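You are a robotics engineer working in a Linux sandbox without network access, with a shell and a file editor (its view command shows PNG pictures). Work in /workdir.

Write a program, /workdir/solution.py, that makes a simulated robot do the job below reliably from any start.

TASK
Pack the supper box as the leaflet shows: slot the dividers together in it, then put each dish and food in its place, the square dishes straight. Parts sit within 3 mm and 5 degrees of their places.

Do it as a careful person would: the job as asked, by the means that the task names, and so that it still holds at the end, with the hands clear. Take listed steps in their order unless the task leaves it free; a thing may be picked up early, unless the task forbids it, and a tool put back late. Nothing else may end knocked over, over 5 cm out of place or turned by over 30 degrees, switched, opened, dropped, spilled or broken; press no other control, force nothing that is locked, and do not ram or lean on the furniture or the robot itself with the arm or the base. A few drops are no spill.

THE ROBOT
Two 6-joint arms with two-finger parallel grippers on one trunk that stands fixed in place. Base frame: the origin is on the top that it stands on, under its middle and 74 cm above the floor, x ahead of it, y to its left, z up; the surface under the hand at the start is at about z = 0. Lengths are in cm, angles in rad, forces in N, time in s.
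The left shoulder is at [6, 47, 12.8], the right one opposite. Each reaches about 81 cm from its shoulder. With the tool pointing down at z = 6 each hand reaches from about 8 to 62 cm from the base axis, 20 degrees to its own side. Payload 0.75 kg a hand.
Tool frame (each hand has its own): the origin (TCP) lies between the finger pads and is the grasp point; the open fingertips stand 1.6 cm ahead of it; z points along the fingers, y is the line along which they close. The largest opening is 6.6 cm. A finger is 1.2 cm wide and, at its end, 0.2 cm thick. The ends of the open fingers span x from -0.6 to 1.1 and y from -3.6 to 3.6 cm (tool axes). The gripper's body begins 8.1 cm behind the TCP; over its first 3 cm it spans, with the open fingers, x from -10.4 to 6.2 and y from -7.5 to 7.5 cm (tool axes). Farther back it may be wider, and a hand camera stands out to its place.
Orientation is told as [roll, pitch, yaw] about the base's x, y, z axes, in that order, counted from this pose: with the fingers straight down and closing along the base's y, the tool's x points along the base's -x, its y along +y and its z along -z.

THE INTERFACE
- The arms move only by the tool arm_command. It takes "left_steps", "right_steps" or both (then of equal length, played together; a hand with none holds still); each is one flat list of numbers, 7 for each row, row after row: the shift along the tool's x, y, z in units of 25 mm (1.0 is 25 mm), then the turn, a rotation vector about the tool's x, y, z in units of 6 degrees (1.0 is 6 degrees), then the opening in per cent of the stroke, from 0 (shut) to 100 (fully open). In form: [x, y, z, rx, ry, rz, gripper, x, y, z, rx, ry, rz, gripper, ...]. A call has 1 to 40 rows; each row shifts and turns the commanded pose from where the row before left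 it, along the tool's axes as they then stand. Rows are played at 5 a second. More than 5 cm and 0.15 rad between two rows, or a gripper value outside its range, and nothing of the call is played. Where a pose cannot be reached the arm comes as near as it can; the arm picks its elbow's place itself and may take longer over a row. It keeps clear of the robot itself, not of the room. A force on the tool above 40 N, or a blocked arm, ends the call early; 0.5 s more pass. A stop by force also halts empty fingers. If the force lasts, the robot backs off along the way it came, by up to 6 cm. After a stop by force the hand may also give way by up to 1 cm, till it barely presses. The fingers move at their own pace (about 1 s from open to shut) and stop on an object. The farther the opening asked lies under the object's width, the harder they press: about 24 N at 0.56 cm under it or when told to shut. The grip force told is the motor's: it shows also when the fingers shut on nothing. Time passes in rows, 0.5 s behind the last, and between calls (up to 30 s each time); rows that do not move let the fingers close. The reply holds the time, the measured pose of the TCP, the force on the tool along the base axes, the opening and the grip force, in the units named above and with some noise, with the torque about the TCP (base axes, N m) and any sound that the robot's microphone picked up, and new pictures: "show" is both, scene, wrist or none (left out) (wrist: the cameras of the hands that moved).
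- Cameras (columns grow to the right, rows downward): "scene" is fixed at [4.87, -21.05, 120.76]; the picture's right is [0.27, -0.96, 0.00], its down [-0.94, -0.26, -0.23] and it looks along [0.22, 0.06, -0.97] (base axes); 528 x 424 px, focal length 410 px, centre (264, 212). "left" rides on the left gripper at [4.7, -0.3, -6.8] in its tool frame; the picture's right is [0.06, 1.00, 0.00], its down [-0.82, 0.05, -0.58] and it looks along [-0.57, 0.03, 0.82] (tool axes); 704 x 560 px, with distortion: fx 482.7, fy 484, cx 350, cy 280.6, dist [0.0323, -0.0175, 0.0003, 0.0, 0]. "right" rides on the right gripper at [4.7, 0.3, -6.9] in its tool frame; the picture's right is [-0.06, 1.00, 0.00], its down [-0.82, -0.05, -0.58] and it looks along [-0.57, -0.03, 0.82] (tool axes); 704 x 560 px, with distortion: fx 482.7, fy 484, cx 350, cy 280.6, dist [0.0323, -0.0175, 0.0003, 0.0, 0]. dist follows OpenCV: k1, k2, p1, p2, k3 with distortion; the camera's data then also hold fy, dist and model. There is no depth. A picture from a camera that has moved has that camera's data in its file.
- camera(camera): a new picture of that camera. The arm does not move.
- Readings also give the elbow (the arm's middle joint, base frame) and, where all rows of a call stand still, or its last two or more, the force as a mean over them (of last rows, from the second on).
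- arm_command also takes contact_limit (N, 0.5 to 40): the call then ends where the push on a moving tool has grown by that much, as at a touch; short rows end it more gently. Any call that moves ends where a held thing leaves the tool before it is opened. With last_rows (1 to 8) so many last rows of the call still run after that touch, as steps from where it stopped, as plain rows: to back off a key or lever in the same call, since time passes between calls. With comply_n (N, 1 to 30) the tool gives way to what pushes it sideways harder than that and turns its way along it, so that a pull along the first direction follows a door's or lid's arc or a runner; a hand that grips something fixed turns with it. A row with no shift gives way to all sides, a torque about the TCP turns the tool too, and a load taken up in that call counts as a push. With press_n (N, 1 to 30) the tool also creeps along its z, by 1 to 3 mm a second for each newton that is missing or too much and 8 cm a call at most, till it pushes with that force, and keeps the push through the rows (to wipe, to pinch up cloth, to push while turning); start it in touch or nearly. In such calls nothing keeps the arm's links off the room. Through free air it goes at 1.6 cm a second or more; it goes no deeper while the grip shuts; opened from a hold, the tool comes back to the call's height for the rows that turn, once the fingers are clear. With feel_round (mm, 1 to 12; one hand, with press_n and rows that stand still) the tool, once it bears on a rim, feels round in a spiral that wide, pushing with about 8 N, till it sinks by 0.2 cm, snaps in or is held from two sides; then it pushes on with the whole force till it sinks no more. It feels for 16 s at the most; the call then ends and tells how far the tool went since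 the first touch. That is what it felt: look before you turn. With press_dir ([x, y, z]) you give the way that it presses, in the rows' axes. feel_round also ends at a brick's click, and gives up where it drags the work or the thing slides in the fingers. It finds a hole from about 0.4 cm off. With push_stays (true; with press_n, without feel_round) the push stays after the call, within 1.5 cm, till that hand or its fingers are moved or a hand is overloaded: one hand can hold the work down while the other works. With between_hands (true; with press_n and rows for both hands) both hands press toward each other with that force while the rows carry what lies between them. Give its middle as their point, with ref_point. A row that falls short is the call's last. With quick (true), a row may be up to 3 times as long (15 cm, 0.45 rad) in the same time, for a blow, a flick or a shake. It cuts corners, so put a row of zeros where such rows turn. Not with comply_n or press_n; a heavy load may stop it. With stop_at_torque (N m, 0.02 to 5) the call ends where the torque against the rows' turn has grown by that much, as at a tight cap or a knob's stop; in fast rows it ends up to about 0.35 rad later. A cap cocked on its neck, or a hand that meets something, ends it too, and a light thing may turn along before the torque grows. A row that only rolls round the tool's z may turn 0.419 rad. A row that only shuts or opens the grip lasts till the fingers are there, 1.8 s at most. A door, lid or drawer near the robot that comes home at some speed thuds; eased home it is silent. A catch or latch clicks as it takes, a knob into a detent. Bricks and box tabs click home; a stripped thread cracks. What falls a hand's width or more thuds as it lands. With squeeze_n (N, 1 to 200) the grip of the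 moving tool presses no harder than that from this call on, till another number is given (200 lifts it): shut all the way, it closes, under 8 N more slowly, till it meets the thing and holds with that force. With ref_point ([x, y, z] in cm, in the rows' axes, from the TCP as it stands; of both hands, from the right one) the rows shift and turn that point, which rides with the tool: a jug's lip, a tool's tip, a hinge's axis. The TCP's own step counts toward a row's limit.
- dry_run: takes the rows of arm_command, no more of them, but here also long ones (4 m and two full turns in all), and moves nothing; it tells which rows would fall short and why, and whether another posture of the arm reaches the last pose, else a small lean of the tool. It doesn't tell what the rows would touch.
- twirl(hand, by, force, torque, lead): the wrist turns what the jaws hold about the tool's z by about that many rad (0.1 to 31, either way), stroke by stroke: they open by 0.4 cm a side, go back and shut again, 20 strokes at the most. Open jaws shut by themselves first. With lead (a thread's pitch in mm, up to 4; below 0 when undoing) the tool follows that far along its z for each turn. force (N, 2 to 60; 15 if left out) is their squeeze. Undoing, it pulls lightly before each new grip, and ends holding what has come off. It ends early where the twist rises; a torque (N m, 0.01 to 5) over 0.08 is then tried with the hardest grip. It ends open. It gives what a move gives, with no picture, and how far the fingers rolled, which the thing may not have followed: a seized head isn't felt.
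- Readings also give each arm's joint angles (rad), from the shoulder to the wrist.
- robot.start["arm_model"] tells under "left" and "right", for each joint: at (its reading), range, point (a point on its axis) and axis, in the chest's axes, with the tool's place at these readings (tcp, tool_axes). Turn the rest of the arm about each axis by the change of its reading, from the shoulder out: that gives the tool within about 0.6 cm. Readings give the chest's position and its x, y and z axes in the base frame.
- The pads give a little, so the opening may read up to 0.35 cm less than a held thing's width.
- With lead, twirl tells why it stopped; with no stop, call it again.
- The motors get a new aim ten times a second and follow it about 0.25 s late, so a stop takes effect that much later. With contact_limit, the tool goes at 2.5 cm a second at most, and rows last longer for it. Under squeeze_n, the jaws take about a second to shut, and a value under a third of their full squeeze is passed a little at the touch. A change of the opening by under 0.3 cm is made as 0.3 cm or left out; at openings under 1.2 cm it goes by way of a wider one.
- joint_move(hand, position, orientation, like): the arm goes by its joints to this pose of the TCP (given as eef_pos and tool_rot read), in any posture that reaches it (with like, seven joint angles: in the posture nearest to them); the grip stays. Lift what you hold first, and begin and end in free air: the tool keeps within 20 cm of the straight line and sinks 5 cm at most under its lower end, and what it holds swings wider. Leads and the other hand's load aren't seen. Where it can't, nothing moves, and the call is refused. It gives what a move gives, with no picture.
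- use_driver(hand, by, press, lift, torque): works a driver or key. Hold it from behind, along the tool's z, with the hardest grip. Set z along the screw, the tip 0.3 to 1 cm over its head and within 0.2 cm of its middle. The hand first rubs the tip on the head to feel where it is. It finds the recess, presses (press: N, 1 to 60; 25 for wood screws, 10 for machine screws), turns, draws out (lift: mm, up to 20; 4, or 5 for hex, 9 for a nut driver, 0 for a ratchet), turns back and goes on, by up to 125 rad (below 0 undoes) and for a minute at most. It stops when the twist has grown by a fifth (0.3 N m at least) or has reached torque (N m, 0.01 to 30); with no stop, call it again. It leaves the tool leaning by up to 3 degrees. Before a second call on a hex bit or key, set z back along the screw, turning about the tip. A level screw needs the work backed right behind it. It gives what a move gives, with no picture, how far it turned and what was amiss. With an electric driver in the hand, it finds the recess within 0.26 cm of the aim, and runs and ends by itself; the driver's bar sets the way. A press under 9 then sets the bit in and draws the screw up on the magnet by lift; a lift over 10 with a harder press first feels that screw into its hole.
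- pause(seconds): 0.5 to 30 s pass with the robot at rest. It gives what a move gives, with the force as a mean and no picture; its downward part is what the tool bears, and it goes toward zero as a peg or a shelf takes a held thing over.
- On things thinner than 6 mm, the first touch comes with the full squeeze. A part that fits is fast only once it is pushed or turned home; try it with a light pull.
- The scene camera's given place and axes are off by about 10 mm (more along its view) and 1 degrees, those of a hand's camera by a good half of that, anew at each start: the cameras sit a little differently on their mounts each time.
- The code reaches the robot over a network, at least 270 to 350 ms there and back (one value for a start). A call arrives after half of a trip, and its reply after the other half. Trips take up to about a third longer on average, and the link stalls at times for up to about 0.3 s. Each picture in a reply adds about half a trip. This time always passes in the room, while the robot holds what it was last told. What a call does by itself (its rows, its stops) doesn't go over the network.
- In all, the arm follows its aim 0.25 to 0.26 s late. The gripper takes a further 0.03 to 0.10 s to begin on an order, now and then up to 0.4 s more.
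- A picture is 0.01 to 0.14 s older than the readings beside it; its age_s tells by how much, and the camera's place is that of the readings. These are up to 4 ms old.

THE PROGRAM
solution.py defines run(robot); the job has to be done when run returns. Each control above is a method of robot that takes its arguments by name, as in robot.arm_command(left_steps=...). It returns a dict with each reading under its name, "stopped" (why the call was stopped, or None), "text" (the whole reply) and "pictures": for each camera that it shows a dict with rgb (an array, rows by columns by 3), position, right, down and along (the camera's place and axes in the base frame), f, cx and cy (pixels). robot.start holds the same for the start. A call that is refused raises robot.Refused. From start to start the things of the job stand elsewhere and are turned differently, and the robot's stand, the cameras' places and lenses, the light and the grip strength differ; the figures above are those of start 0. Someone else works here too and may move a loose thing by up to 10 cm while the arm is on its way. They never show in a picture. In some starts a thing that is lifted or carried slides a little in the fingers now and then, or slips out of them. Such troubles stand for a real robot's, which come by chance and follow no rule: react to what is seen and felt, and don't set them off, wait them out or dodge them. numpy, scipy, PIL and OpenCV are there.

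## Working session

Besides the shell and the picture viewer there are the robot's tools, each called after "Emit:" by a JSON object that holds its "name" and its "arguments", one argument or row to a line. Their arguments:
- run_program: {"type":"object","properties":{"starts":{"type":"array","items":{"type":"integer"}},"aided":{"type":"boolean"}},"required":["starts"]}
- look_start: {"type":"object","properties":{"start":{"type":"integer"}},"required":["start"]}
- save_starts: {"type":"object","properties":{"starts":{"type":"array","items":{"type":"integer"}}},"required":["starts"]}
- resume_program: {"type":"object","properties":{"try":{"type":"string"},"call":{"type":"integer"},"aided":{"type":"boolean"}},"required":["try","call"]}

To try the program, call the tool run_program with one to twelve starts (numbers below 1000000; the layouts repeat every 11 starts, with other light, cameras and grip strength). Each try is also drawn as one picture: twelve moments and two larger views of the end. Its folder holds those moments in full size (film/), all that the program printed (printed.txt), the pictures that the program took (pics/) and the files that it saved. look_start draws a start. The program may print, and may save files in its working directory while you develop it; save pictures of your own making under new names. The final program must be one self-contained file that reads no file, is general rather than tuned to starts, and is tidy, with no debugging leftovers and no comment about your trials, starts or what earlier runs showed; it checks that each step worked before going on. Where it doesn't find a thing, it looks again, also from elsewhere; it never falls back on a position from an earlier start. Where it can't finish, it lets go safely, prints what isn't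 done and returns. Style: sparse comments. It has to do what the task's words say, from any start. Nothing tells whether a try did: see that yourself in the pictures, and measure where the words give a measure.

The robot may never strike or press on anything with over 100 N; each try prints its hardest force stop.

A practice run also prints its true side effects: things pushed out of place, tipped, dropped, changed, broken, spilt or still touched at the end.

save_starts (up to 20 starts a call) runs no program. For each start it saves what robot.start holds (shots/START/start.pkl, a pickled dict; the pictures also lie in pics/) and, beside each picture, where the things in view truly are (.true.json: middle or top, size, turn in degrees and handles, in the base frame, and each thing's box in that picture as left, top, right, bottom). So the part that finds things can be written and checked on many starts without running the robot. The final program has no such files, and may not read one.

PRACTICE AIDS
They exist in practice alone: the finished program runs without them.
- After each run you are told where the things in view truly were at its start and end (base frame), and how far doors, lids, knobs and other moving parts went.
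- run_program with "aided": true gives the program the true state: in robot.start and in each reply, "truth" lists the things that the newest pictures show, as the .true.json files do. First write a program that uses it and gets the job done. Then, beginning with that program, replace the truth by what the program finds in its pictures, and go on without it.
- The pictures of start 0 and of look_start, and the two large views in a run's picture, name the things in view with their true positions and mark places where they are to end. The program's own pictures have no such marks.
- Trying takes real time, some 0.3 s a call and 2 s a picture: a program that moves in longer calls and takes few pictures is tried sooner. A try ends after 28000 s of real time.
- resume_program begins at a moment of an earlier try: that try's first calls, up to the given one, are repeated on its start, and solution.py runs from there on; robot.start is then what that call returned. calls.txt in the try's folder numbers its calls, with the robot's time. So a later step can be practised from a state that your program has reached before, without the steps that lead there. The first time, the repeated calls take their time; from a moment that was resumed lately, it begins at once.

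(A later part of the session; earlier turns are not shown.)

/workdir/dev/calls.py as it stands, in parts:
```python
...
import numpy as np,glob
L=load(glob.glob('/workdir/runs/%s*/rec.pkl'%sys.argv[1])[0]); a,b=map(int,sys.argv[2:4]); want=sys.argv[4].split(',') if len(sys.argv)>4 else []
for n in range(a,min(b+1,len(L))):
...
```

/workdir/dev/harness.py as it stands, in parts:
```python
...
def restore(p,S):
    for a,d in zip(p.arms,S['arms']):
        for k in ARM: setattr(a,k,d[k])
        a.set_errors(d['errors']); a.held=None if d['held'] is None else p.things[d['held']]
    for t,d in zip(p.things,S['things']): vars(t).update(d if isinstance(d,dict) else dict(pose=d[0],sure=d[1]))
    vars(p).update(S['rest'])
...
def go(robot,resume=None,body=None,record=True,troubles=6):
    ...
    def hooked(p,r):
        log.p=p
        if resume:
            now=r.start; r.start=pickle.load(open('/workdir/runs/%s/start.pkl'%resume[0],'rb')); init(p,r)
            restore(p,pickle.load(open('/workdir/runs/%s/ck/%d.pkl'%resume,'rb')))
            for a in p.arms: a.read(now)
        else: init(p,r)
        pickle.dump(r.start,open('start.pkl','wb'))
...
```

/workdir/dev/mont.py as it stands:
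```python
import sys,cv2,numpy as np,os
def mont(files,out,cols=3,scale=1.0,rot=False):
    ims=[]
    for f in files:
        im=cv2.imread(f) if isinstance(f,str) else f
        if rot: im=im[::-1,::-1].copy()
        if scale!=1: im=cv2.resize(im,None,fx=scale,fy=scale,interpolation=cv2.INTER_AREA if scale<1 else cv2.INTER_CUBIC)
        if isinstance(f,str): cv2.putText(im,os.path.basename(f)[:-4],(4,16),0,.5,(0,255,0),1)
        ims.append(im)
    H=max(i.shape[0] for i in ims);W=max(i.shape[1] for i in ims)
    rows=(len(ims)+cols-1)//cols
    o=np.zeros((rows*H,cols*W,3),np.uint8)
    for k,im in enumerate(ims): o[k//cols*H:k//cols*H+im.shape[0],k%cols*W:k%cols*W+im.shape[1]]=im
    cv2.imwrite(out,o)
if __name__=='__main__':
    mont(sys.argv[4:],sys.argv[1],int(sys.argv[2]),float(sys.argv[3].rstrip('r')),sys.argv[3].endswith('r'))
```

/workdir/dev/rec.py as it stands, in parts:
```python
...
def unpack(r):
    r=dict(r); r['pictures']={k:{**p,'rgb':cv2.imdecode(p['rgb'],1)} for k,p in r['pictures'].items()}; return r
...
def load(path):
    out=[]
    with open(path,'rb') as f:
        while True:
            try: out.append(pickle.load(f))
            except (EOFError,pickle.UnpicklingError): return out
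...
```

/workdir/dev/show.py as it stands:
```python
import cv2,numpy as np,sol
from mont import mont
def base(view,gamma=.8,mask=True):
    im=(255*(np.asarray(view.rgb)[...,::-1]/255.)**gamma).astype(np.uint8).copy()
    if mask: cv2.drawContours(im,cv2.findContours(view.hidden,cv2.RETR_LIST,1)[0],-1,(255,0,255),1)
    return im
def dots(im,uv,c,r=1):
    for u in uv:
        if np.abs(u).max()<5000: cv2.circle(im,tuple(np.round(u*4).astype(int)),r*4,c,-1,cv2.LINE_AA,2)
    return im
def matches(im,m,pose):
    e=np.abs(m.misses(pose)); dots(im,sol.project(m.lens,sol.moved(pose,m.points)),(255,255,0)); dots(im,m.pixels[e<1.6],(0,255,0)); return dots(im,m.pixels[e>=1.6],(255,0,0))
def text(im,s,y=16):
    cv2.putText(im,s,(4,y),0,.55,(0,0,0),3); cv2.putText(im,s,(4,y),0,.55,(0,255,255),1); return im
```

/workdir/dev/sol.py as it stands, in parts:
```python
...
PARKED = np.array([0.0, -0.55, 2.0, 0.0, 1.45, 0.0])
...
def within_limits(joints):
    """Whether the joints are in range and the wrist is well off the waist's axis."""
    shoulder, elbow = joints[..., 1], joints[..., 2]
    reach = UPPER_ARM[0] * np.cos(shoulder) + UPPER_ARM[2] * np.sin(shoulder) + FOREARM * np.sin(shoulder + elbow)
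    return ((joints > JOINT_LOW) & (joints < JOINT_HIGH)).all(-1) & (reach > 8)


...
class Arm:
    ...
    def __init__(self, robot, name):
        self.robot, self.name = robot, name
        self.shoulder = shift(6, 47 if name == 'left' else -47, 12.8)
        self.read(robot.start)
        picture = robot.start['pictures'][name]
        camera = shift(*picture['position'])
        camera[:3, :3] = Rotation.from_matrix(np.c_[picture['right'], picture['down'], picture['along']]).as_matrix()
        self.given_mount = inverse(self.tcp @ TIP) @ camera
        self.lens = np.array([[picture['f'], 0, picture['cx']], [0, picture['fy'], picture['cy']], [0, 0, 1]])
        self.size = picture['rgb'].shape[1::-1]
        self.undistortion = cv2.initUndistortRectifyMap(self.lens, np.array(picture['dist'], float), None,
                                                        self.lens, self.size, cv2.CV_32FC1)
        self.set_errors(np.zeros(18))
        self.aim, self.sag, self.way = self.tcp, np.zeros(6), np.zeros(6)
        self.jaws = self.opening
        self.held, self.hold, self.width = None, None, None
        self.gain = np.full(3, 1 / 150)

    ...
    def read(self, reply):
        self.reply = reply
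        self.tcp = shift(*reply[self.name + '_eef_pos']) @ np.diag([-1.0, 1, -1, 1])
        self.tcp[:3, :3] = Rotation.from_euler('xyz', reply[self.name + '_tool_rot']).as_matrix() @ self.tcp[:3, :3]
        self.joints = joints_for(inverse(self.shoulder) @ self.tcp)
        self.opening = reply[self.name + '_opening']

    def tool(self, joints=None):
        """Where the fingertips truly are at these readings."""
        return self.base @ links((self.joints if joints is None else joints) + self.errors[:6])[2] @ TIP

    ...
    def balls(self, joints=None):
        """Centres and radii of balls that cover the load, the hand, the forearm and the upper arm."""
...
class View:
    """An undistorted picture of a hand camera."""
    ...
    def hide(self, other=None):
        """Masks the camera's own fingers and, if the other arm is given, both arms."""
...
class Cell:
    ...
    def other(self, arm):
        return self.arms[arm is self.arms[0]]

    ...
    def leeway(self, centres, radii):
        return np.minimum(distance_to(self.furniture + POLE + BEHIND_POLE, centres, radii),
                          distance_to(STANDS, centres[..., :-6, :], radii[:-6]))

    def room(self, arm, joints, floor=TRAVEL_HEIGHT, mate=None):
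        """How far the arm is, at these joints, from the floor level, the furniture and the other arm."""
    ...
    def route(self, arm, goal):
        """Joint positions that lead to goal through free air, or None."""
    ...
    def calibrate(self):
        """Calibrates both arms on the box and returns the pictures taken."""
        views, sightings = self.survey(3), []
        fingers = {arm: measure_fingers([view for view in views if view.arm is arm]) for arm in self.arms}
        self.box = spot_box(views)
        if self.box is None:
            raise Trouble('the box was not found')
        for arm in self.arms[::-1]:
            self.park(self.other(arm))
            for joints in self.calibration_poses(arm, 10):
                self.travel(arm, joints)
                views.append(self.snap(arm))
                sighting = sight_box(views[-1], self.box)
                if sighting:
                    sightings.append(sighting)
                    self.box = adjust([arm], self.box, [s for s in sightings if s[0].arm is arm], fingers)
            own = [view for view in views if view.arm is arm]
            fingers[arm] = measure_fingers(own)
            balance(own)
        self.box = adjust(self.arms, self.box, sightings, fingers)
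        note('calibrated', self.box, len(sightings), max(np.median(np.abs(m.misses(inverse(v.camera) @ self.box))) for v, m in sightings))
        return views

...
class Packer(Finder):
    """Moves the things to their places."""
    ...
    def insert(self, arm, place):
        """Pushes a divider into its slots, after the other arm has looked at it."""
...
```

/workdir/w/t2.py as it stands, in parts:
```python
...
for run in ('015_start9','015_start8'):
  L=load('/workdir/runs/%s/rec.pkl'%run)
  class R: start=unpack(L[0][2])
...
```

```bash
cd /workdir; cut -c1-230 runs/020_start8/log.txt; ls runs/020_start8/ov
```

```text
106 t301 r0 step long divider
106 t301 r0 deliver long divider left 0.02 6.10
112 t321 r21 anchor 0.93 153 [0.02 0. 0.01] [ 0.06 -0.07 -0.02]
112 t321 r21 anchor 0.94 220 [0.05 0.04 0.1 ] [-0.1 -0.02 0.01]
112 t321 r21 watch long divider 0.98 <23.41 7.26 8.24 y-7.1 t1.4> [-0.11 0.12 -0.27] [ 1.2 0.22 -0.08] TRUE d[-0.1 -0.02 -0.14] y0.5 t0
113 t322 r23 settle left 0 [0.18 0.06 0.05]
114 t324 r24 settle left 1 [0.07 0.04 0.03]
115 t326 r26 settle left 2 [0.02 0.03 0.05]
116 t327 r27 entered [[0.04 0.01 3.15] [0.04 0. 3.23]]
117 t329 r29 press 10 [ 0.02 0.05 -0.1 ] -0.50 1.60 6.00
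118 t330 r31 press 14 [-0.01 0.07 -0.17] -0.60 0.40 8.70
119 t332 r33 press 14 [-0.05 0.1 -0.4 ] -1.10 0.50 12.20
120 t333 r35 press 18 [-0.09 0.08 -0.55] -0.10 -0.10 12.70
121 t335 r37 press 18 [-0.11 0.15 -1.11] 1.40 -2.70 12.50
122 t336 r38 press 18 [-0.08 0.12 -1.57] 1.10 -2.90 13.40
123 t338 r40 press 18 [-0.07 0.12 -2.02] 1.80 -3.50 13.80
124 t339 r42 press 18 [-0.07 0.14 -2.44] 0.70 -2.70 13.50
125 t341 r44 press 18 [-0.06 0.11 -2.86] 1.10 -3.20 13.30
126 t342 r45 press 18 [-0.05 0.11 -3.23] 0.30 -2.20 13.90
127 t344 r47 press 18 [-0.04 0.11 -3.41] 0.00 0.20 20.50
128 t345 r49 press 22 [-0.04 0.1 -3.41] -0.80 1.50 23.50
129 t347 r51 press 26 [-0.03 0.1 -3.42] -1.20 -0.10 28.10
130 t348 r53 press 30 [-0.02 0.1 -3.44] -0.60 0.50 28.00
133 t354 r58 step long divider
138 t368 r69 anchor 0.98 209 [-0.01 -0.04 0.04] [ 0.02 -0.02 -0.01]
138 t368 r69 anchor 0.93 163 [0.04 0.03 0.05] [ 0.16 -0.03 0.07]
138 t368 r69 examine long divider 0.95 <23.40 7.07 2.30 y-6.6 t1.3> TRUE d[-0.11 0.16 0.1 ] y0.0 t0
138 t368 r69 step long divider
138 t368 r69 miss long divider [ 0.1 -0.06 -0.1 ] [-1.29 0.05 -0.02]
138 t368 r69 step short divider
142 t376 r76 examine short divider 0.90 <46.83 29.54 2.39 y-89.1 t0.5> TRUE d[-0.18 -0.18 0.01] y0.5 t0
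142 t376 r76 step short divider
142 t376 r76 miss short divider [-24.94 25.4 -0.01] [ 0.5 -0.05 7.5 ]
142 t376 r76 choose short divider 0.36 inf left 0.00 [2.8 0. 0.5] 0.60 2.27
145 t383 r81 take short divider 0.96 1.00 <46.83 29.44 2.37 y-89.1 t0.4> [ 0.1 -0.01 -0.03 -0. 0. 0. ] TRUE d[-0.29 -0.18 0.03] y0.5 t0
146 t384 r82 settle left 0 [0.11 0.33 0.3 ]
147 t386 r82 settle left 1 [0.05 0.06 0.02]
149 t389 r85 gripped 0.49 0.60 [-0.06 0.3 -0.19 -0.01 -0. -0. ]
150 t392 r88 step short divider
150 t392 r88 deliver short divider left 0.02 1.71
156 t406 r104 anchor 0.94 205 [0.05 0.04 0.06] [-0.01 -0.01 0.02]
156 t406 r104 anchor 0.91 204 [ 0.03 -0.05 0.03] [-0.05 -0.09 0.05]
156 t406 r104 watch short divider 0.94 <19.01 7.81 8.14 y-96.2 t0.7> [-0.29 -0.05 -0.32] [-1.27 0.23 0.19] TRUE d[-0.01 -0. -0.04] y0.6 t1
157 t408 r105 settle left 0 [0.13 0.12 0.11]
158 t410 r107 settle left 1 [0.01 0.05 0.12]
159 t411 r108 entered [[-0.05 0.06 3.38] [-0.05 0.08 3.38]]
160 t412 r110 press 10 [-0. 0.01 -0.03] 0.60 0.90 9.70
161 t414 r111 press 10 [-0.01 0.07 -0.28] 0.60 -2.60 8.50
162 t415 r113 press 14 [-0.01 0.07 -0.33] -1.10 0.20 9.90
163 t417 r115 press 14 [-0.04 0.11 -0.69] -0.50 -1.70 9.60
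164 t418 r117 press 14 [-0.08 0.08 -1.17] 0.20 -5.10 6.40
165 t420 r119 press 14 [-0.07 0.02 -1.65] 0.90 -5.00 7.40
166 t421 r121 press 14 [-0.06 -0.03 -1.94] 0.80 -3.70 10.20
167 t423 r123 press 18 [-0.06 -0.02 -2.07] 0.40 -2.40 13.90
168 t424 r125 press 22 [-0.05 -0.03 -2.08] -0.40 -1.20 21.60
169 t426 r127 press 26 [-0.04 -0.02 -2.1 ] 0.00 -0.10 27.20
170 t427 r128 press 30 [-0.04 -0.02 -2.12] 0.10 0.50 29.20
173 t432 r132 step short divider
178 t443 r141 anchor 0.97 178 [ 0.01 -0.03 0.05] [-0.02 0.08 -0.12]
178 t443 r141 anchor 0.95 166 [ 0. -0.04 0.03] [ 0.09 -0.03 -0.02]
178 t443 r141 examine short divider 0.89 <18.76 7.64 4.19 y-96.5 t6.0> TRUE d[ 0.03 -0.05 0.01] y-0.0 t6
178 t443 r141 step short divider
178 t443 r141 miss short divider [0.03 0.02 1.79] [0.13 5.99 0.03]
178 t443 r141 seat [19.45 13.68 6.64] -0.98 left
180 t452 r147 anchor 0.90 51 [ 0.1 -0.02 -0.01] [-0.02 -0.06 -0.05]
181 t454 r149 settle left 0 [0.09 0.04 0.19]
182 t455 r150 settle left 1 [0.08 0.06 0.03]
184 t458 r153 press 10 [ 0.07 0.05 -0.14] 0.40 0.30 7.40
185 t460 r155 press 10 [ 0.01 0.12 -0.48] -0.30 0.60 6.50
186 t461 r156 press 10 [ 0.02 0.13 -0.77] -0.60 1.90 7.30
187 t462 r158 press 10 [ 0.03 0.18 -1. ] -0.60 -0.10 6.90
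188 t464 r160 press 10 [ 0.05 0.25 -1.33] -0.80 1.30 5.50
189 t465 r162 press 10 [ 0.04 0.29 -1.68] 0.20 1.60 7.90
190 t467 r164 press 10 [ 0.08 0.34 -1.94] -0.20 4.20 9.10
191 t468 r166 press 14 [ 0.08 0.36 -2.07] -1.10 4.60 12.40
192 t470 r168 press 18 [ 0.1 0.36 -2.13] -0.90 2.20 18.40
193 t471 r170 press 22 [ 0.1 0.36 -2.17] -1.60 3.70 20.10
195 t474 r173 step short divider
199 t484 r181 anchor 0.97 179 [-0.01 -0.06 0.04] [-0.02 0.06 -0.06]
199 t484 r181 anchor 0.94 186 [ 0.11 -0.04 0.05] [ 0.07 -0.1 0.04]
199 t484 r181 examine short divider 0.89 <18.79 7.69 3.06 y-96.8 t3.6> TRUE d[-0.03 0.02 0.04] y0.2 t3
199 t484 r181 step short divider
199 t484 r181 miss short divider [-0.02 0.04 0.66] [ 0.44 -3.55 -0.18]
199 t484 r181 seat [18.04 1.56 5.25] -0.96 left
201 t490 r186 anchor 1.00 59 [ 0.12 -0.1 -0.03] [ 0.03 -0.08 0.04]
202 t492 r187 settle left 0 [0.08 0.05 0.21]
203 t494 r188 settle left 1 [0.03 0.1 0.15]
205 t496 r191 press 10 [ 0.02 -0.01 -0.03] -0.10 1.30 6.40
206 t498 r193 press 10 [-0.04 -0.02 -0.3 ] -0.10 -1.20 6.60
207 t499 r195 press 14 [-0.05 -0.02 -0.34] 0.70 -3.10 8.60
208 t501 r197 press 14 [-0.06 0.01 -0.9 ] 1.10 -5.80 7.70
209 t502 r199 press 18 [-0.05 0.01 -1.01] -0.10 -0.80 17.80
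210 t504 r201 press 22 [-0.04 0.02 -1.01] -1.60 -0.30 24.50
212 t507 r204 step short divider
216 t516 r211 anchor 0.97 189 [-0.01 -0.11 0.04] [-0.11 0.01 -0.08]
216 t516 r211 anchor 0.89 183 [ 0.08 -0.03 0.06] [-0.06 0.03 0.07]
216 t516 r212 examine short divider 0.87 <19.02 7.63 1.98 y-96.7 t0.6> TRUE d[ 0.05 -0.31 0.52] y0.1 t1
216 t516 r212 step short divider
216 t516 r212 miss short divider [ 0.01 0.28 -0.42] [-0.02 0.61 -0.13]
216 t516 r212 step short divider
220 t524 r219 examine short divider 0.97 <42.65 29.50 2.36 y-88.8 t0.8> TRUE d[-0.19 -0.3 0.04] y0.2 t0
220 t524 r219 step short divider
220 t524 r219 miss short divider [-24.42 12.05 -0.04] [0.84 0.05 7.81]
220 t524 r219 choose short divider 0.37 inf left 0.00 [ 2.8 -0. 0.5] 0.60 2.32
223 t529 r223 take short divider 0.97 1.00 <42.57 29.80 2.30 y-88.8 t0.5> [-0.3 -0.08 -0.06 -0.02 -0. -0. ] TRUE d[ 0.1 -0.22 0.1 ] y0.2 t0
224 t531 r223 settle left 0 [0.07 0.28 0.25]
225 t532 r225 settle left 1 [0.03 0.15 0.13]
227 t536 r227 gripped 0.49 0.60 [ 0.06 -0.16 -0.01 0.01 0. -0.01]
228 t539 r230 step short divider
228 t539 r230 deliver short divider left 0.02 1.50
234 t556 r250 anchor 0.92 150 [ 0.01 0. -0.02] [0.05 0.03 0.01]
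234 t556 r250 anchor 0.94 173 [ 0.06 -0.04 0.06] [0.01 0.13 0.06]
234 t556 r250 watch short divider 0.78 <27.77 5.68 8.34 y83.3 t0.1> [-0.81 0.03 -0.03] [ 0.4 0.01 -0.14] TRUE d[ 1.3 0.11 -0.14] y1.1 t0
235 t558 r252 settle left 0 [0.01 0.08 0.01]
236 t560 r254 entered [[-0.17 0.05 3.45] [-0.17 -0.08 3.3 ]]
237 t561 r256 press 10 [ 0. -0.02 -0.01] -1.90 2.80 6.40
238 t563 r258 press 14 [-0.01 -0.05 -0.07] 0.00 0.70 14.00
239 t564 r260 press 18 [-0.03 -0.06 -0.09] -0.20 -0.70 15.10
240 t566 r262 press 22 [-0.04 -0.08 -0.19] -0.10 -1.50 18.60
241 t567 r264 press 26 [-0.02 -0.1 -0.26] 0.60 -1.80 22.40
242 t568 r266 press 26 [-0.03 -0.12 -0.42] 0.00 -3.80 24.50
243 t570 r269 press 30 [-0.05 -0.16 -0.49] 1.00 -3.20 23.70
246 t574 r273 step short divider
251 t589 r284 anchor 0.83 292 [ 0.05 -0.01 0.04] [ 0.3 0.22 -0.06]
251 t589 r284 anchor 0.73 290 [ 0.12 -0.03 0.03] [0.27 0.11 0.17]
251 t589 r284 examine short divider 0.66 <27.84 6.65 4.97 y82.8 t8.2> TRUE d[1.04 0.06 0.13] y0.6 t8
251 t589 r284 step short divider
251 t589 r284 miss short divider [0.02 0.05 2.57] [-3.08 -7.6 -0.78]
251 t589 r284 seat [28.49 12.62 7.59] -0.97 left
253 t598 r291 anchor 0.45 132 [-0.54 -0.07 0.11] [-0.18 -0.06 0.04]
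254 t599 r292 settle left 0 [0.09 0.06 0.05]
256 t602 r295 press 10 [-0.01 -0.01 -0. ] -0.70 0.70 9.40
257 t604 r297 press 14 [ 0.06 -0.02 0. ] -0.90 0.80 13.40
258 t605 r299 press 18 [ 0.05 -0.01 -0.01] -0.90 0.10 19.10
259 t607 r301 press 22 [ 0.02 -0.01 -0.02] -0.80 0.10 21.70
260 t608 r303 step short divider
264 t616 r310 anchor 0.79 238 [-0.03 -0.05 0.05] [0.04 0.41 0.03]
264 t616 r310 anchor 0.75 321 [0.17 0.05 0.09] [ 0.11 -0.07 -0.04]
264 t616 r310 examine short divider 0.66 <27.87 6.94 4.77 y82.0 t6.1> TRUE d[0.74 0.07 0.33] y0.4 t8
264 t616 r310 step short divider
264 t616 r310 miss short divider [0.32 0.05 2.37] [-1.38 -5.97 -1.46]
264 t616 r310 seat [28.68 12.97 7.22] -0.98 left
266 t622 r315 anchor 0.44 129 [-0.52 -0.08 0.09] [-0.17 -0.13 0.05]
267 t624 r316 settle left 0 [0.11 0. 0.09]
269 t627 r319 press 10 [ 0.04 -0.03 0.01] -0.90 0.30 11.20
270 t628 r321 press 14 [ 0.02 -0.02 0.01] -1.10 1.50 13.50
271 t630 r323 press 18 [ 0.02 -0.02 -0.01] 0.30 -0.80 17.80
272 t631 r325 press 22 [-0.01 -0.01 -0.02] -2.00 0.70 21.60
273 t633 r327 step short divider
277 t640 r334 anchor 0.83 258 [ 0.05 -0.05 0.04] [ 0.14 0.44 -0.07]
277 t640 r334 anchor 0.76 331 [0.12 0. 0.14] [ 0.38 -0.05 -0.05]
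277 t640 r334 examine short divider 0.88 <27.94 7.52 5.01 y81.2 t7.9> TRUE d[ 0.17 -0.04 0.09] y0.2 t8
277 t640 r334 step short divider
277 t640 r334 miss short divider [0.9 0.04 2.61] [-0.51 -7.84 -2.2 ]
277 t640 r335 choose short divider 0.52 0.82 left 0.00 [ 2.8 -0. 0.5] 0.60 2.60
280 t649 r341 take short divider 0.69 0.99 <27.99 7.31 5.03 y81.3 t8.5> [-0.2 -0.08 0.05 0.01 -0.01 0. ] TRUE d[0.38 0.03 0.07] y0.1 t8
281 t651 r342 settle left 0 [0.09 0.03 0.07]
283 t655 r345 gripped 0.49 0.60 [-0.22 -0.06 -0.03 0. -0. 0. ]
284 t657 r348 step short divider
284 t657 r348 deliver short divider left 0.02 1.50
290 t670 r368 anchor 0.47 116 [0.54 0.14 0.53] [ 0.35 -0.27 0.91]
290 t670 r368 anchor 0.27 198 [-1.3 0.49 -0.01] [-0.91 -0.84 -2.05]
294 t677 r381 find_box 0.24 [ 0.13 0.74 0. -0. -0. 0.02]
294 t677 r381 find_box 0.24 [-8.14 0.54 0. -0. -0. 0.03]
298 t690 r400 find_box 0.37 [ 0.99 1.62 0. -0. -0. 0.11]
298 t690 r400 find_box 0.36 [ 0.99 1.63 0. -0. -0. 0.11]
298 t690 r400 PRINT short divider: the box was not found again
300 t693 r404 step short divider
300 t693 r404 deliver short divider left 0.02 1.50
306 t709 r427 anchor 0.47 154 [ 0.05 -0.11 0.36] [ 0.12 -0.14 0.46]
306 t709 r427 anchor 0.50 156 [ 0.41 -0.15 0.46] [-1.18 -0.04 1.24]
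306 t709 r427 watch short divider 0.62 <27.90 6.77 7.30 y83.0 t5.5> [ 0.19 0.08 -0.72] [-0.51 -5.71 -0.47] TRUE d[0.99 0.31 0.2 ] y1.4 t6
307 t711 r430 settle left 0 [0.1 0.1 0.54]
308 t712 r432 settle left 1 [0.02 0.08 0.06]
309 t714 r434 entered [[-0.02 -0.13 3.29] [-0.02 -0.08 3.21]]
310 t715 r436 press 6 [-0. 0.06 -0.19] 2.10 -1.50 -3.70
311 t717 r438 press 10 [ 0.01 0.06 -0.23] 0.70 -0.80 -1.90
312 t718 r440 press 10 [-0.07 0.17 -0.49] 1.00 -0.70 -1.60
313 t720 r441 press 14 [-0.03 0.22 -0.56] 0.40 1.10 7.10
314 t721 r443 press 18 [-0.02 0.21 -0.57] 0.20 1.10 9.30
315 t723 r445 press 22 [-0.01 0.21 -0.59] -0.10 1.60 17.20
316 t724 r447 press 26 [-0.01 0.19 -0.59] 0.00 1.20 19.70
317 t726 r449 press 30 [-0.02 0.19 -0.6 ] 0.00 1.10 21.70
320 t730 r453 step short divider
325 t744 r463 anchor 0.82 268 [ 0.13 -0.26 0.01] [-0.09 0.3 0.54]
325 t744 r463 anchor 0.72 352 [ 0.11 -0.22 0.08] [ 0.07 -0.06 0.61]
325 t744 r463 examine short divider 0.84 <27.84 7.04 5.01 y83.4 t7.6> TRUE d[ 0.57 -0.01 0.09] y0.1 t8
325 t744 r463 step short divider
325 t744 r463 miss short divider [0.41 0.09 2.61] [-0.18 -7.61 -0.08]
325 t744 r463 seat [28.53 13.01 7.63] -0.97 left
325 t744 r463 PRINT short divider: the left arm has no free way
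325 t744 r463 step short divider
329 t753 r472 anchor 0.77 309 [ 0.17 -0.25 0.01] [ 0.12 -0.03 0.61]
329 t753 r472 anchor 0.71 280 [ 0.09 -0.22 -0.01] [0.13 0.02 0.63]
329 t753 r472 examine short divider 0.87 <27.95 7.29 5.04 y83.3 t7.8> TRUE d[0.31 0.06 0.06] y0.2 t8
329 t753 r472 step short divider
329 t753 r472 miss short divider [0.67 0.01 2.64] [ 0.03 -7.85 -0.15]
329 t753 r472 seat [28.65 13.24 7.68] -0.97 left
330 t758 r476 PRINT short divider: the left arm has no free way
330 t758 r476 step short divider
334 t768 r484 anchor 0.80 306 [ 0.14 -0.2 0.03] [0.18 0.1 0.62]
334 t768 r484 anchor 0.68 278 [ 0.14 -0.21 0.01] [ 0.16 -0.03 0.63]
334 t768 r484 examine short divider 0.74 <27.91 7.60 5.12 y83.2 t8.1> TRUE d[ 0. -0.01 -0.02] y0.2 t8
334 t768 r484 step short divider
334 t768 r484 miss short divider [0.98 0.08 2.72] [ 2.68 -7.68 -0.03]
334 t768 r484 choose short divider 0.55 0.90 left 0.00 [ 2.8 -0. 0.5] 0.60 2.60
335 t773 r488 PRINT short divider: the left arm has no free way
335 t773 r488 step short divider
339 t785 r499 anchor 0.77 281 [ 0.13 -0.19 0.03] [0.22 0.15 0.69]
339 t785 r499 anchor 0.74 306 [ 0.14 -0.22 0.02] [0.03 0.09 0.68]
339 t785 r499 examine short divider 0.78 <27.86 7.66 5.07 y83.2 t9.6> TRUE d[-0.05 -0.07 0.03] y0.2 t8
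339 t785 r499 step short divider
339 t785 r499 miss short divider [1.03 0.14 2.67] [ 5.46 -7.84 0.15]
339 t785 r499 choose short divider 0.73 1.07 left 0.00 [ 2.8 -0. 0.5] 0.60 2.60
340 t790 r503 PRINT short divider: the left arm has no free way
340 t790 r503 ABORT 
112_watch.jpg
138_examine.jpg
142_examine.jpg
145_take.jpg
156_watch.jpg
178_examine.jpg
199_examine.jpg
216_examine.jpg
220_examine.jpg
223_take.jpg
234_watch.jpg
251_examine.jpg
264_examine.jpg
277_examine.jpg
280_take.jpg
306_watch.jpg
325_examine.jpg
329_examine.jpg
334_examine.jpg
339_examine.jpg
```

View /workdir/runs/020_start8/film.png

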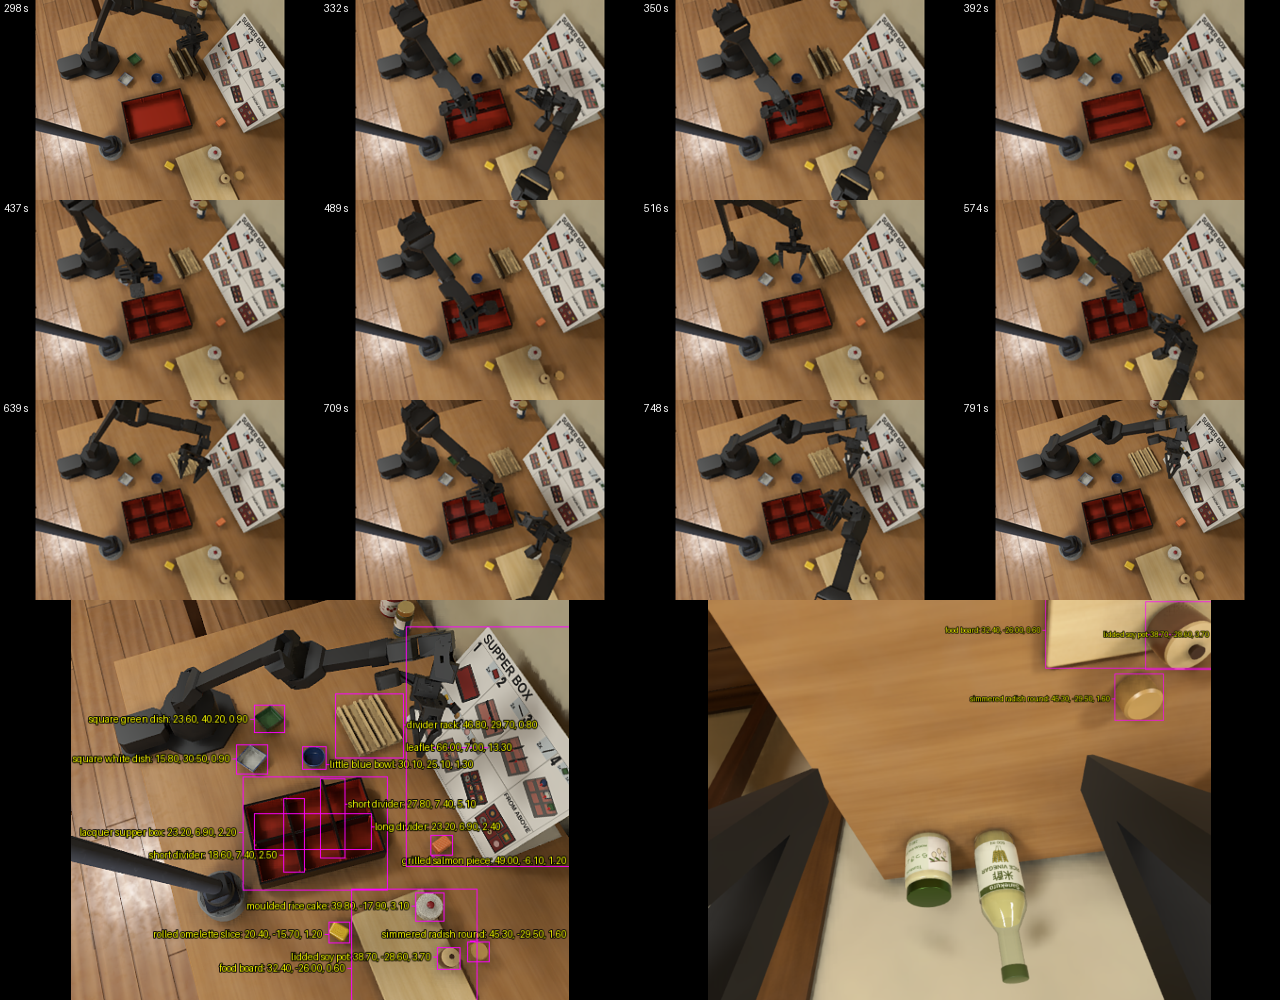

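```bash
cd /workdir/runs/020_start8/ov; python3 /workdir/dev/mont.py /workdir/w/m.jpg 1 1 234_watch.jpg 156_watch.jpg 216_examine.jpg
```

```text
(no output)
```

View /workdir/w/m.jpg

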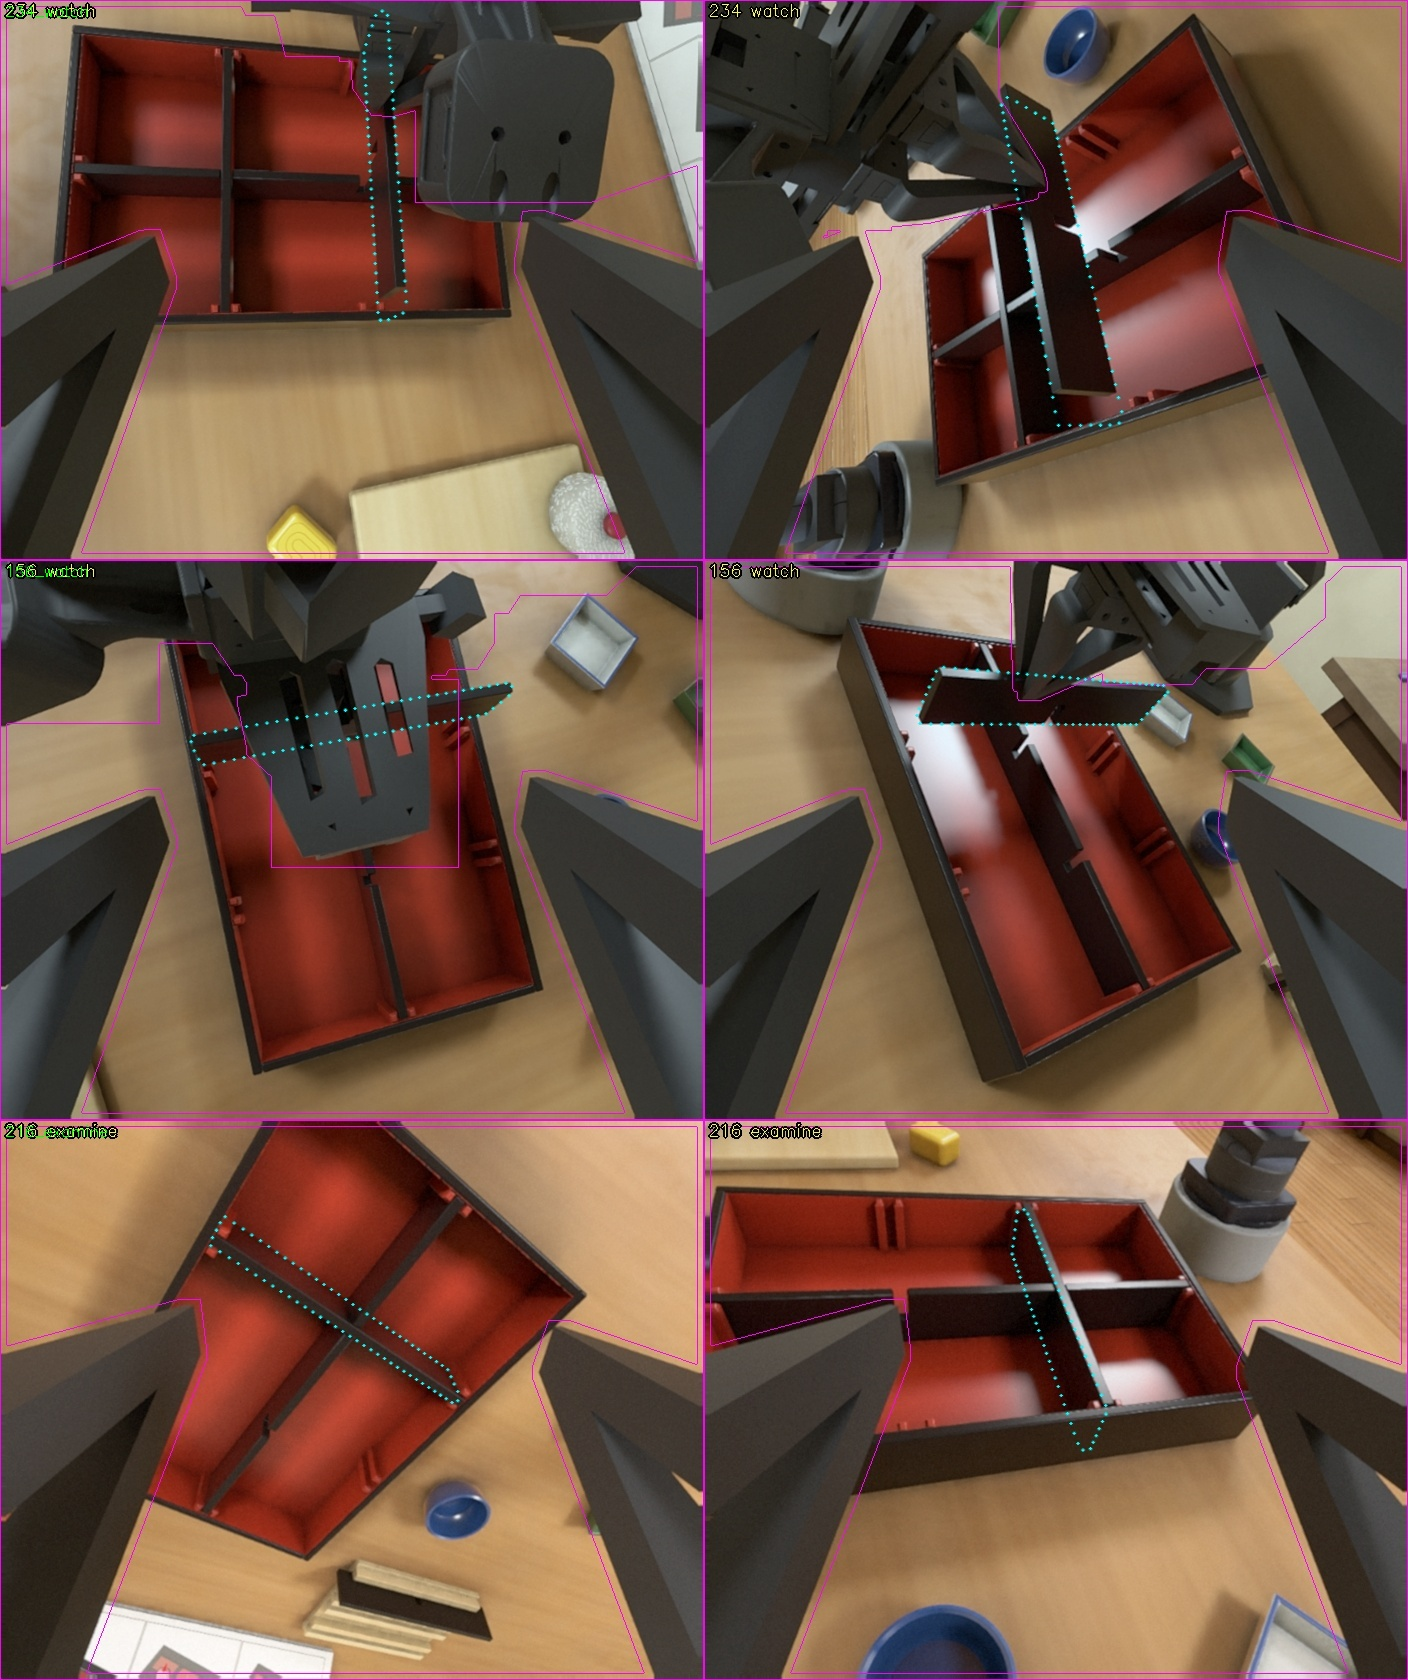

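```bash
cd /workdir; cat > dev/off.py <<'EOF'
"""offline: rebuild a Packer at a checkpoint of a run"""
import sys,os,pickle,glob,time
os.environ['OMP_NUM_THREADS']='1'
sys.path.insert(0,'/workdir/dev')
import harness,sol,show
from sol import *
from rec import load,unpack
from mont import mont
class Run:
    def __init__(s,name):
        s.dir=glob.glob('/workdir/runs/%s*'%name)[0]; s.L=load(s.dir+'/rec.pkl')
        n=int(open(s.dir+'/log.txt').readline().split()[0]); s.base=n if 'calibrated' not in open(s.dir+'/log.txt').read() else 0
        s.cks=sorted(int(os.path.basename(f)[:-4]) for f in glob.glob(s.dir+'/ck/*.pkl'))
    def reply(s,n): return unpack(s.L[n-s.base][2])
    def packer(s,n):
        class R: start=pickle.load(open(s.dir+'/start.pkl','rb'))
        p=Packer(R); harness.restore(p,pickle.load(open(s.dir+'/ck/%d.pkl'%max([k for k in s.cks if k<=n] or s.cks[:1]),'rb')))
        for a in p.arms: a.read(s.L[n-s.base][2])
        return p
    def view(s,p,n):
        r=s.reply(n); name=list(r['pictures'])[0]; arm=p.arms[name=='right']
        for a in p.arms: a.read(r)
        v=View(arm,r['pictures'][name]['rgb']); v.hide(p.other(arm)); v.n=n; v.truth=r.get('truth'); return v
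    def shots(s,n,count): return [k for k in range(s.base+1,n+1) if s.L[k-s.base][2]['pictures']][-count:]
EOF
cat > w/t1.py <<'EOF'
exec(open('/workdir/dev/off.py').read())
r=Run('020'); p=r.packer(334); a=p.arms[0]
print(a.joints,p.room(a,a.joints),p.arms[1].joints)
c,rad=a.balls(); print(p.leeway(c,rad),(c[:,2]-rad).min(), a.tool())
p.arms[1].joints=PARKED
for sh in np.linspace(0,1,11): q=a.joints+sh*(PARKED-a.joints)*[0,1,1,1,1,0]; print(q,p.room(a,q),within_limits(q))
print(p.route(a,PARKED))
EOF
python3 w/t1.py
```

```text
[-0.52  0.97  0.2  -0.69  1.98  2.84] 3.1023603978661374 [ 1.51  0.64  0.67 -0.29  1.63  1.92]
9.932036169850859 10.102360397866137 [[ 0.86 -0.36 -0.37 47.09]
 [-0.51 -0.71 -0.49  9.14]
 [-0.08  0.61 -0.79 19.49]
 [ 0.    0.    0.    1.  ]]
[-0.52  0.97  0.2  -0.69  1.98  2.84] 3.1023603978661374 False
[-0.52  0.82  0.38 -0.62  1.92  2.84] 3.722559407410195 False
[-0.52  0.67  0.56 -0.56  1.87  2.84] 4.286803551837988 True
[-0.52  0.52  0.74 -0.49  1.82  2.84] 4.782015065790411 True
[-0.52  0.36  0.92 -0.42  1.77  2.84] 5.196716187297675 True
[-0.52  0.21  1.1  -0.35  1.71  2.84] 5.521295183540232 True
[-0.52  0.06  1.28 -0.28  1.66  2.84] 5.7482291267300525 True
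[-0.52 -0.09  1.46 -0.21  1.61  2.84] 5.872258256725431 True
[-0.52 -0.25  1.64 -0.14  1.56  2.84] 5.890507889090923 True
[-0.52 -0.4   1.82 -0.07  1.5   2.84] 5.802555043079067 True
[-0.52 -0.55  2.    0.    1.45  2.84] 5.6104382452641595 True
None
```

```bash
cd /workdir; cat > w/t1.py <<'EOF'
exec(open('/workdir/dev/off.py').read())
r=Run('020')
for n in range(318,335):
    nm,k,rep=r.L[n-r.base]; p=r.packer(n); print(n,list(k),rep['left_joint angles'],p.arms[0].joints,rep['left_eef_pos'])
EOF
python3 w/t1.py | cut -c1-200
```

```text
318 ['left_steps'] [1.014, 0.314, 0.0, 1.677, 0.052, 1.091, -0.693] [-1.01  0.32  1.68 -0.05  1.09  0.69] [28.22, 9.59, 7.26]
319 ['left_steps', 'squeeze_n'] [1.014, 0.314, 0.0, 1.677, 0.052, 1.089, -0.693] [-1.01  0.31  1.68 -0.05  1.09  0.69] [28.23, 9.57, 7.33]
320 ['left_steps'] [1.014, 0.283, 0.0, 1.649, 0.052, 1.138, -0.693] [-1.01  0.28  1.65 -0.05  1.14  0.69] [28.24, 9.44, 9.48]
321 ['right_steps'] [1.014, 0.279, 0.0, 1.646, 0.052, 1.138, -0.693] [-1.01  0.28  1.65 -0.05  1.14  0.69] [28.29, 9.4, 9.69]
322 ['left_steps'] [1.265, -0.129, 0.0, 1.782, -0.422, 1.286, -0.848] [-1.27 -0.13  1.78  0.42  1.28  0.85] [24.35, 14.92, 22.98]
323 ['left_steps', 'show'] [1.265, -0.131, 0.0, 1.784, -0.426, 1.288, -0.848] [-1.27 -0.13  1.78  0.42  1.29  0.85] [24.37, 15.01, 23.01]
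324 ['left_steps'] [0.515, 0.922, 0.0, 0.291, 0.681, 1.936, -2.869] [-0.52  0.93  0.29 -0.68  1.94  2.87] [47.21, 10.18, 20.57]
325 ['left_steps', 'show'] [0.515, 0.942, 0.0, 0.257, 0.684, 1.953, -2.864] [-0.52  0.94  0.26 -0.69  1.95  2.86] [47.21, 10.2, 20.43]
326 ['right_steps'] [0.515, 0.955, 0.0, 0.23, 0.688, 1.963, -2.854] [-0.52  0.97  0.2  -0.69  1.98  2.84] [47.2, 10.18, 20.45]
327 ['right_steps', 'show'] [0.515, 0.956, 0.0, 0.229, 0.688, 1.963, -2.854] [-0.52  0.97  0.2  -0.69  1.98  2.84] [47.2, 10.17, 20.45]
328 ['right_steps'] [0.515, 0.956, 0.0, 0.229, 0.689, 1.963, -2.854] [-0.52  0.97  0.2  -0.69  1.98  2.84] [47.2, 10.16, 20.45]
329 ['right_steps', 'show'] [0.515, 0.956, 0.0, 0.227, 0.689, 1.965, -2.854] [-0.52  0.97  0.2  -0.69  1.98  2.84] [47.2, 10.16, 20.45]
330 ['right_steps'] [0.517, 0.958, 0.0, 0.225, 0.689, 1.965, -2.854] [-0.52  0.97  0.2  -0.69  1.98  2.84] [47.2, 10.16, 20.43]
331 ['right_steps'] [0.517, 0.958, 0.0, 0.225, 0.689, 1.965, -2.854] [-0.52  0.97  0.2  -0.69  1.98  2.84] [47.2, 10.15, 20.41]
332 ['right_steps', 'show'] [0.517, 0.96, 0.0, 0.225, 0.689, 1.965, -2.854] [-0.52  0.97  0.2  -0.69  1.98  2.84] [47.2, 10.15, 20.41]
333 ['right_steps'] [0.517, 0.96, 0.0, 0.223, 0.689, 1.965, -2.854] [-0.52  0.97  0.2  -0.69  1.98  2.84] [47.19, 10.14, 20.39]
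334 ['right_steps', 'show'] [0.517, 0.96, 0.0, 0.223, 0.689, 1.965, -2.854] [-0.52  0.97  0.2  -0.69  1.98  2.84] [47.19, 10.14, 20.38]
```

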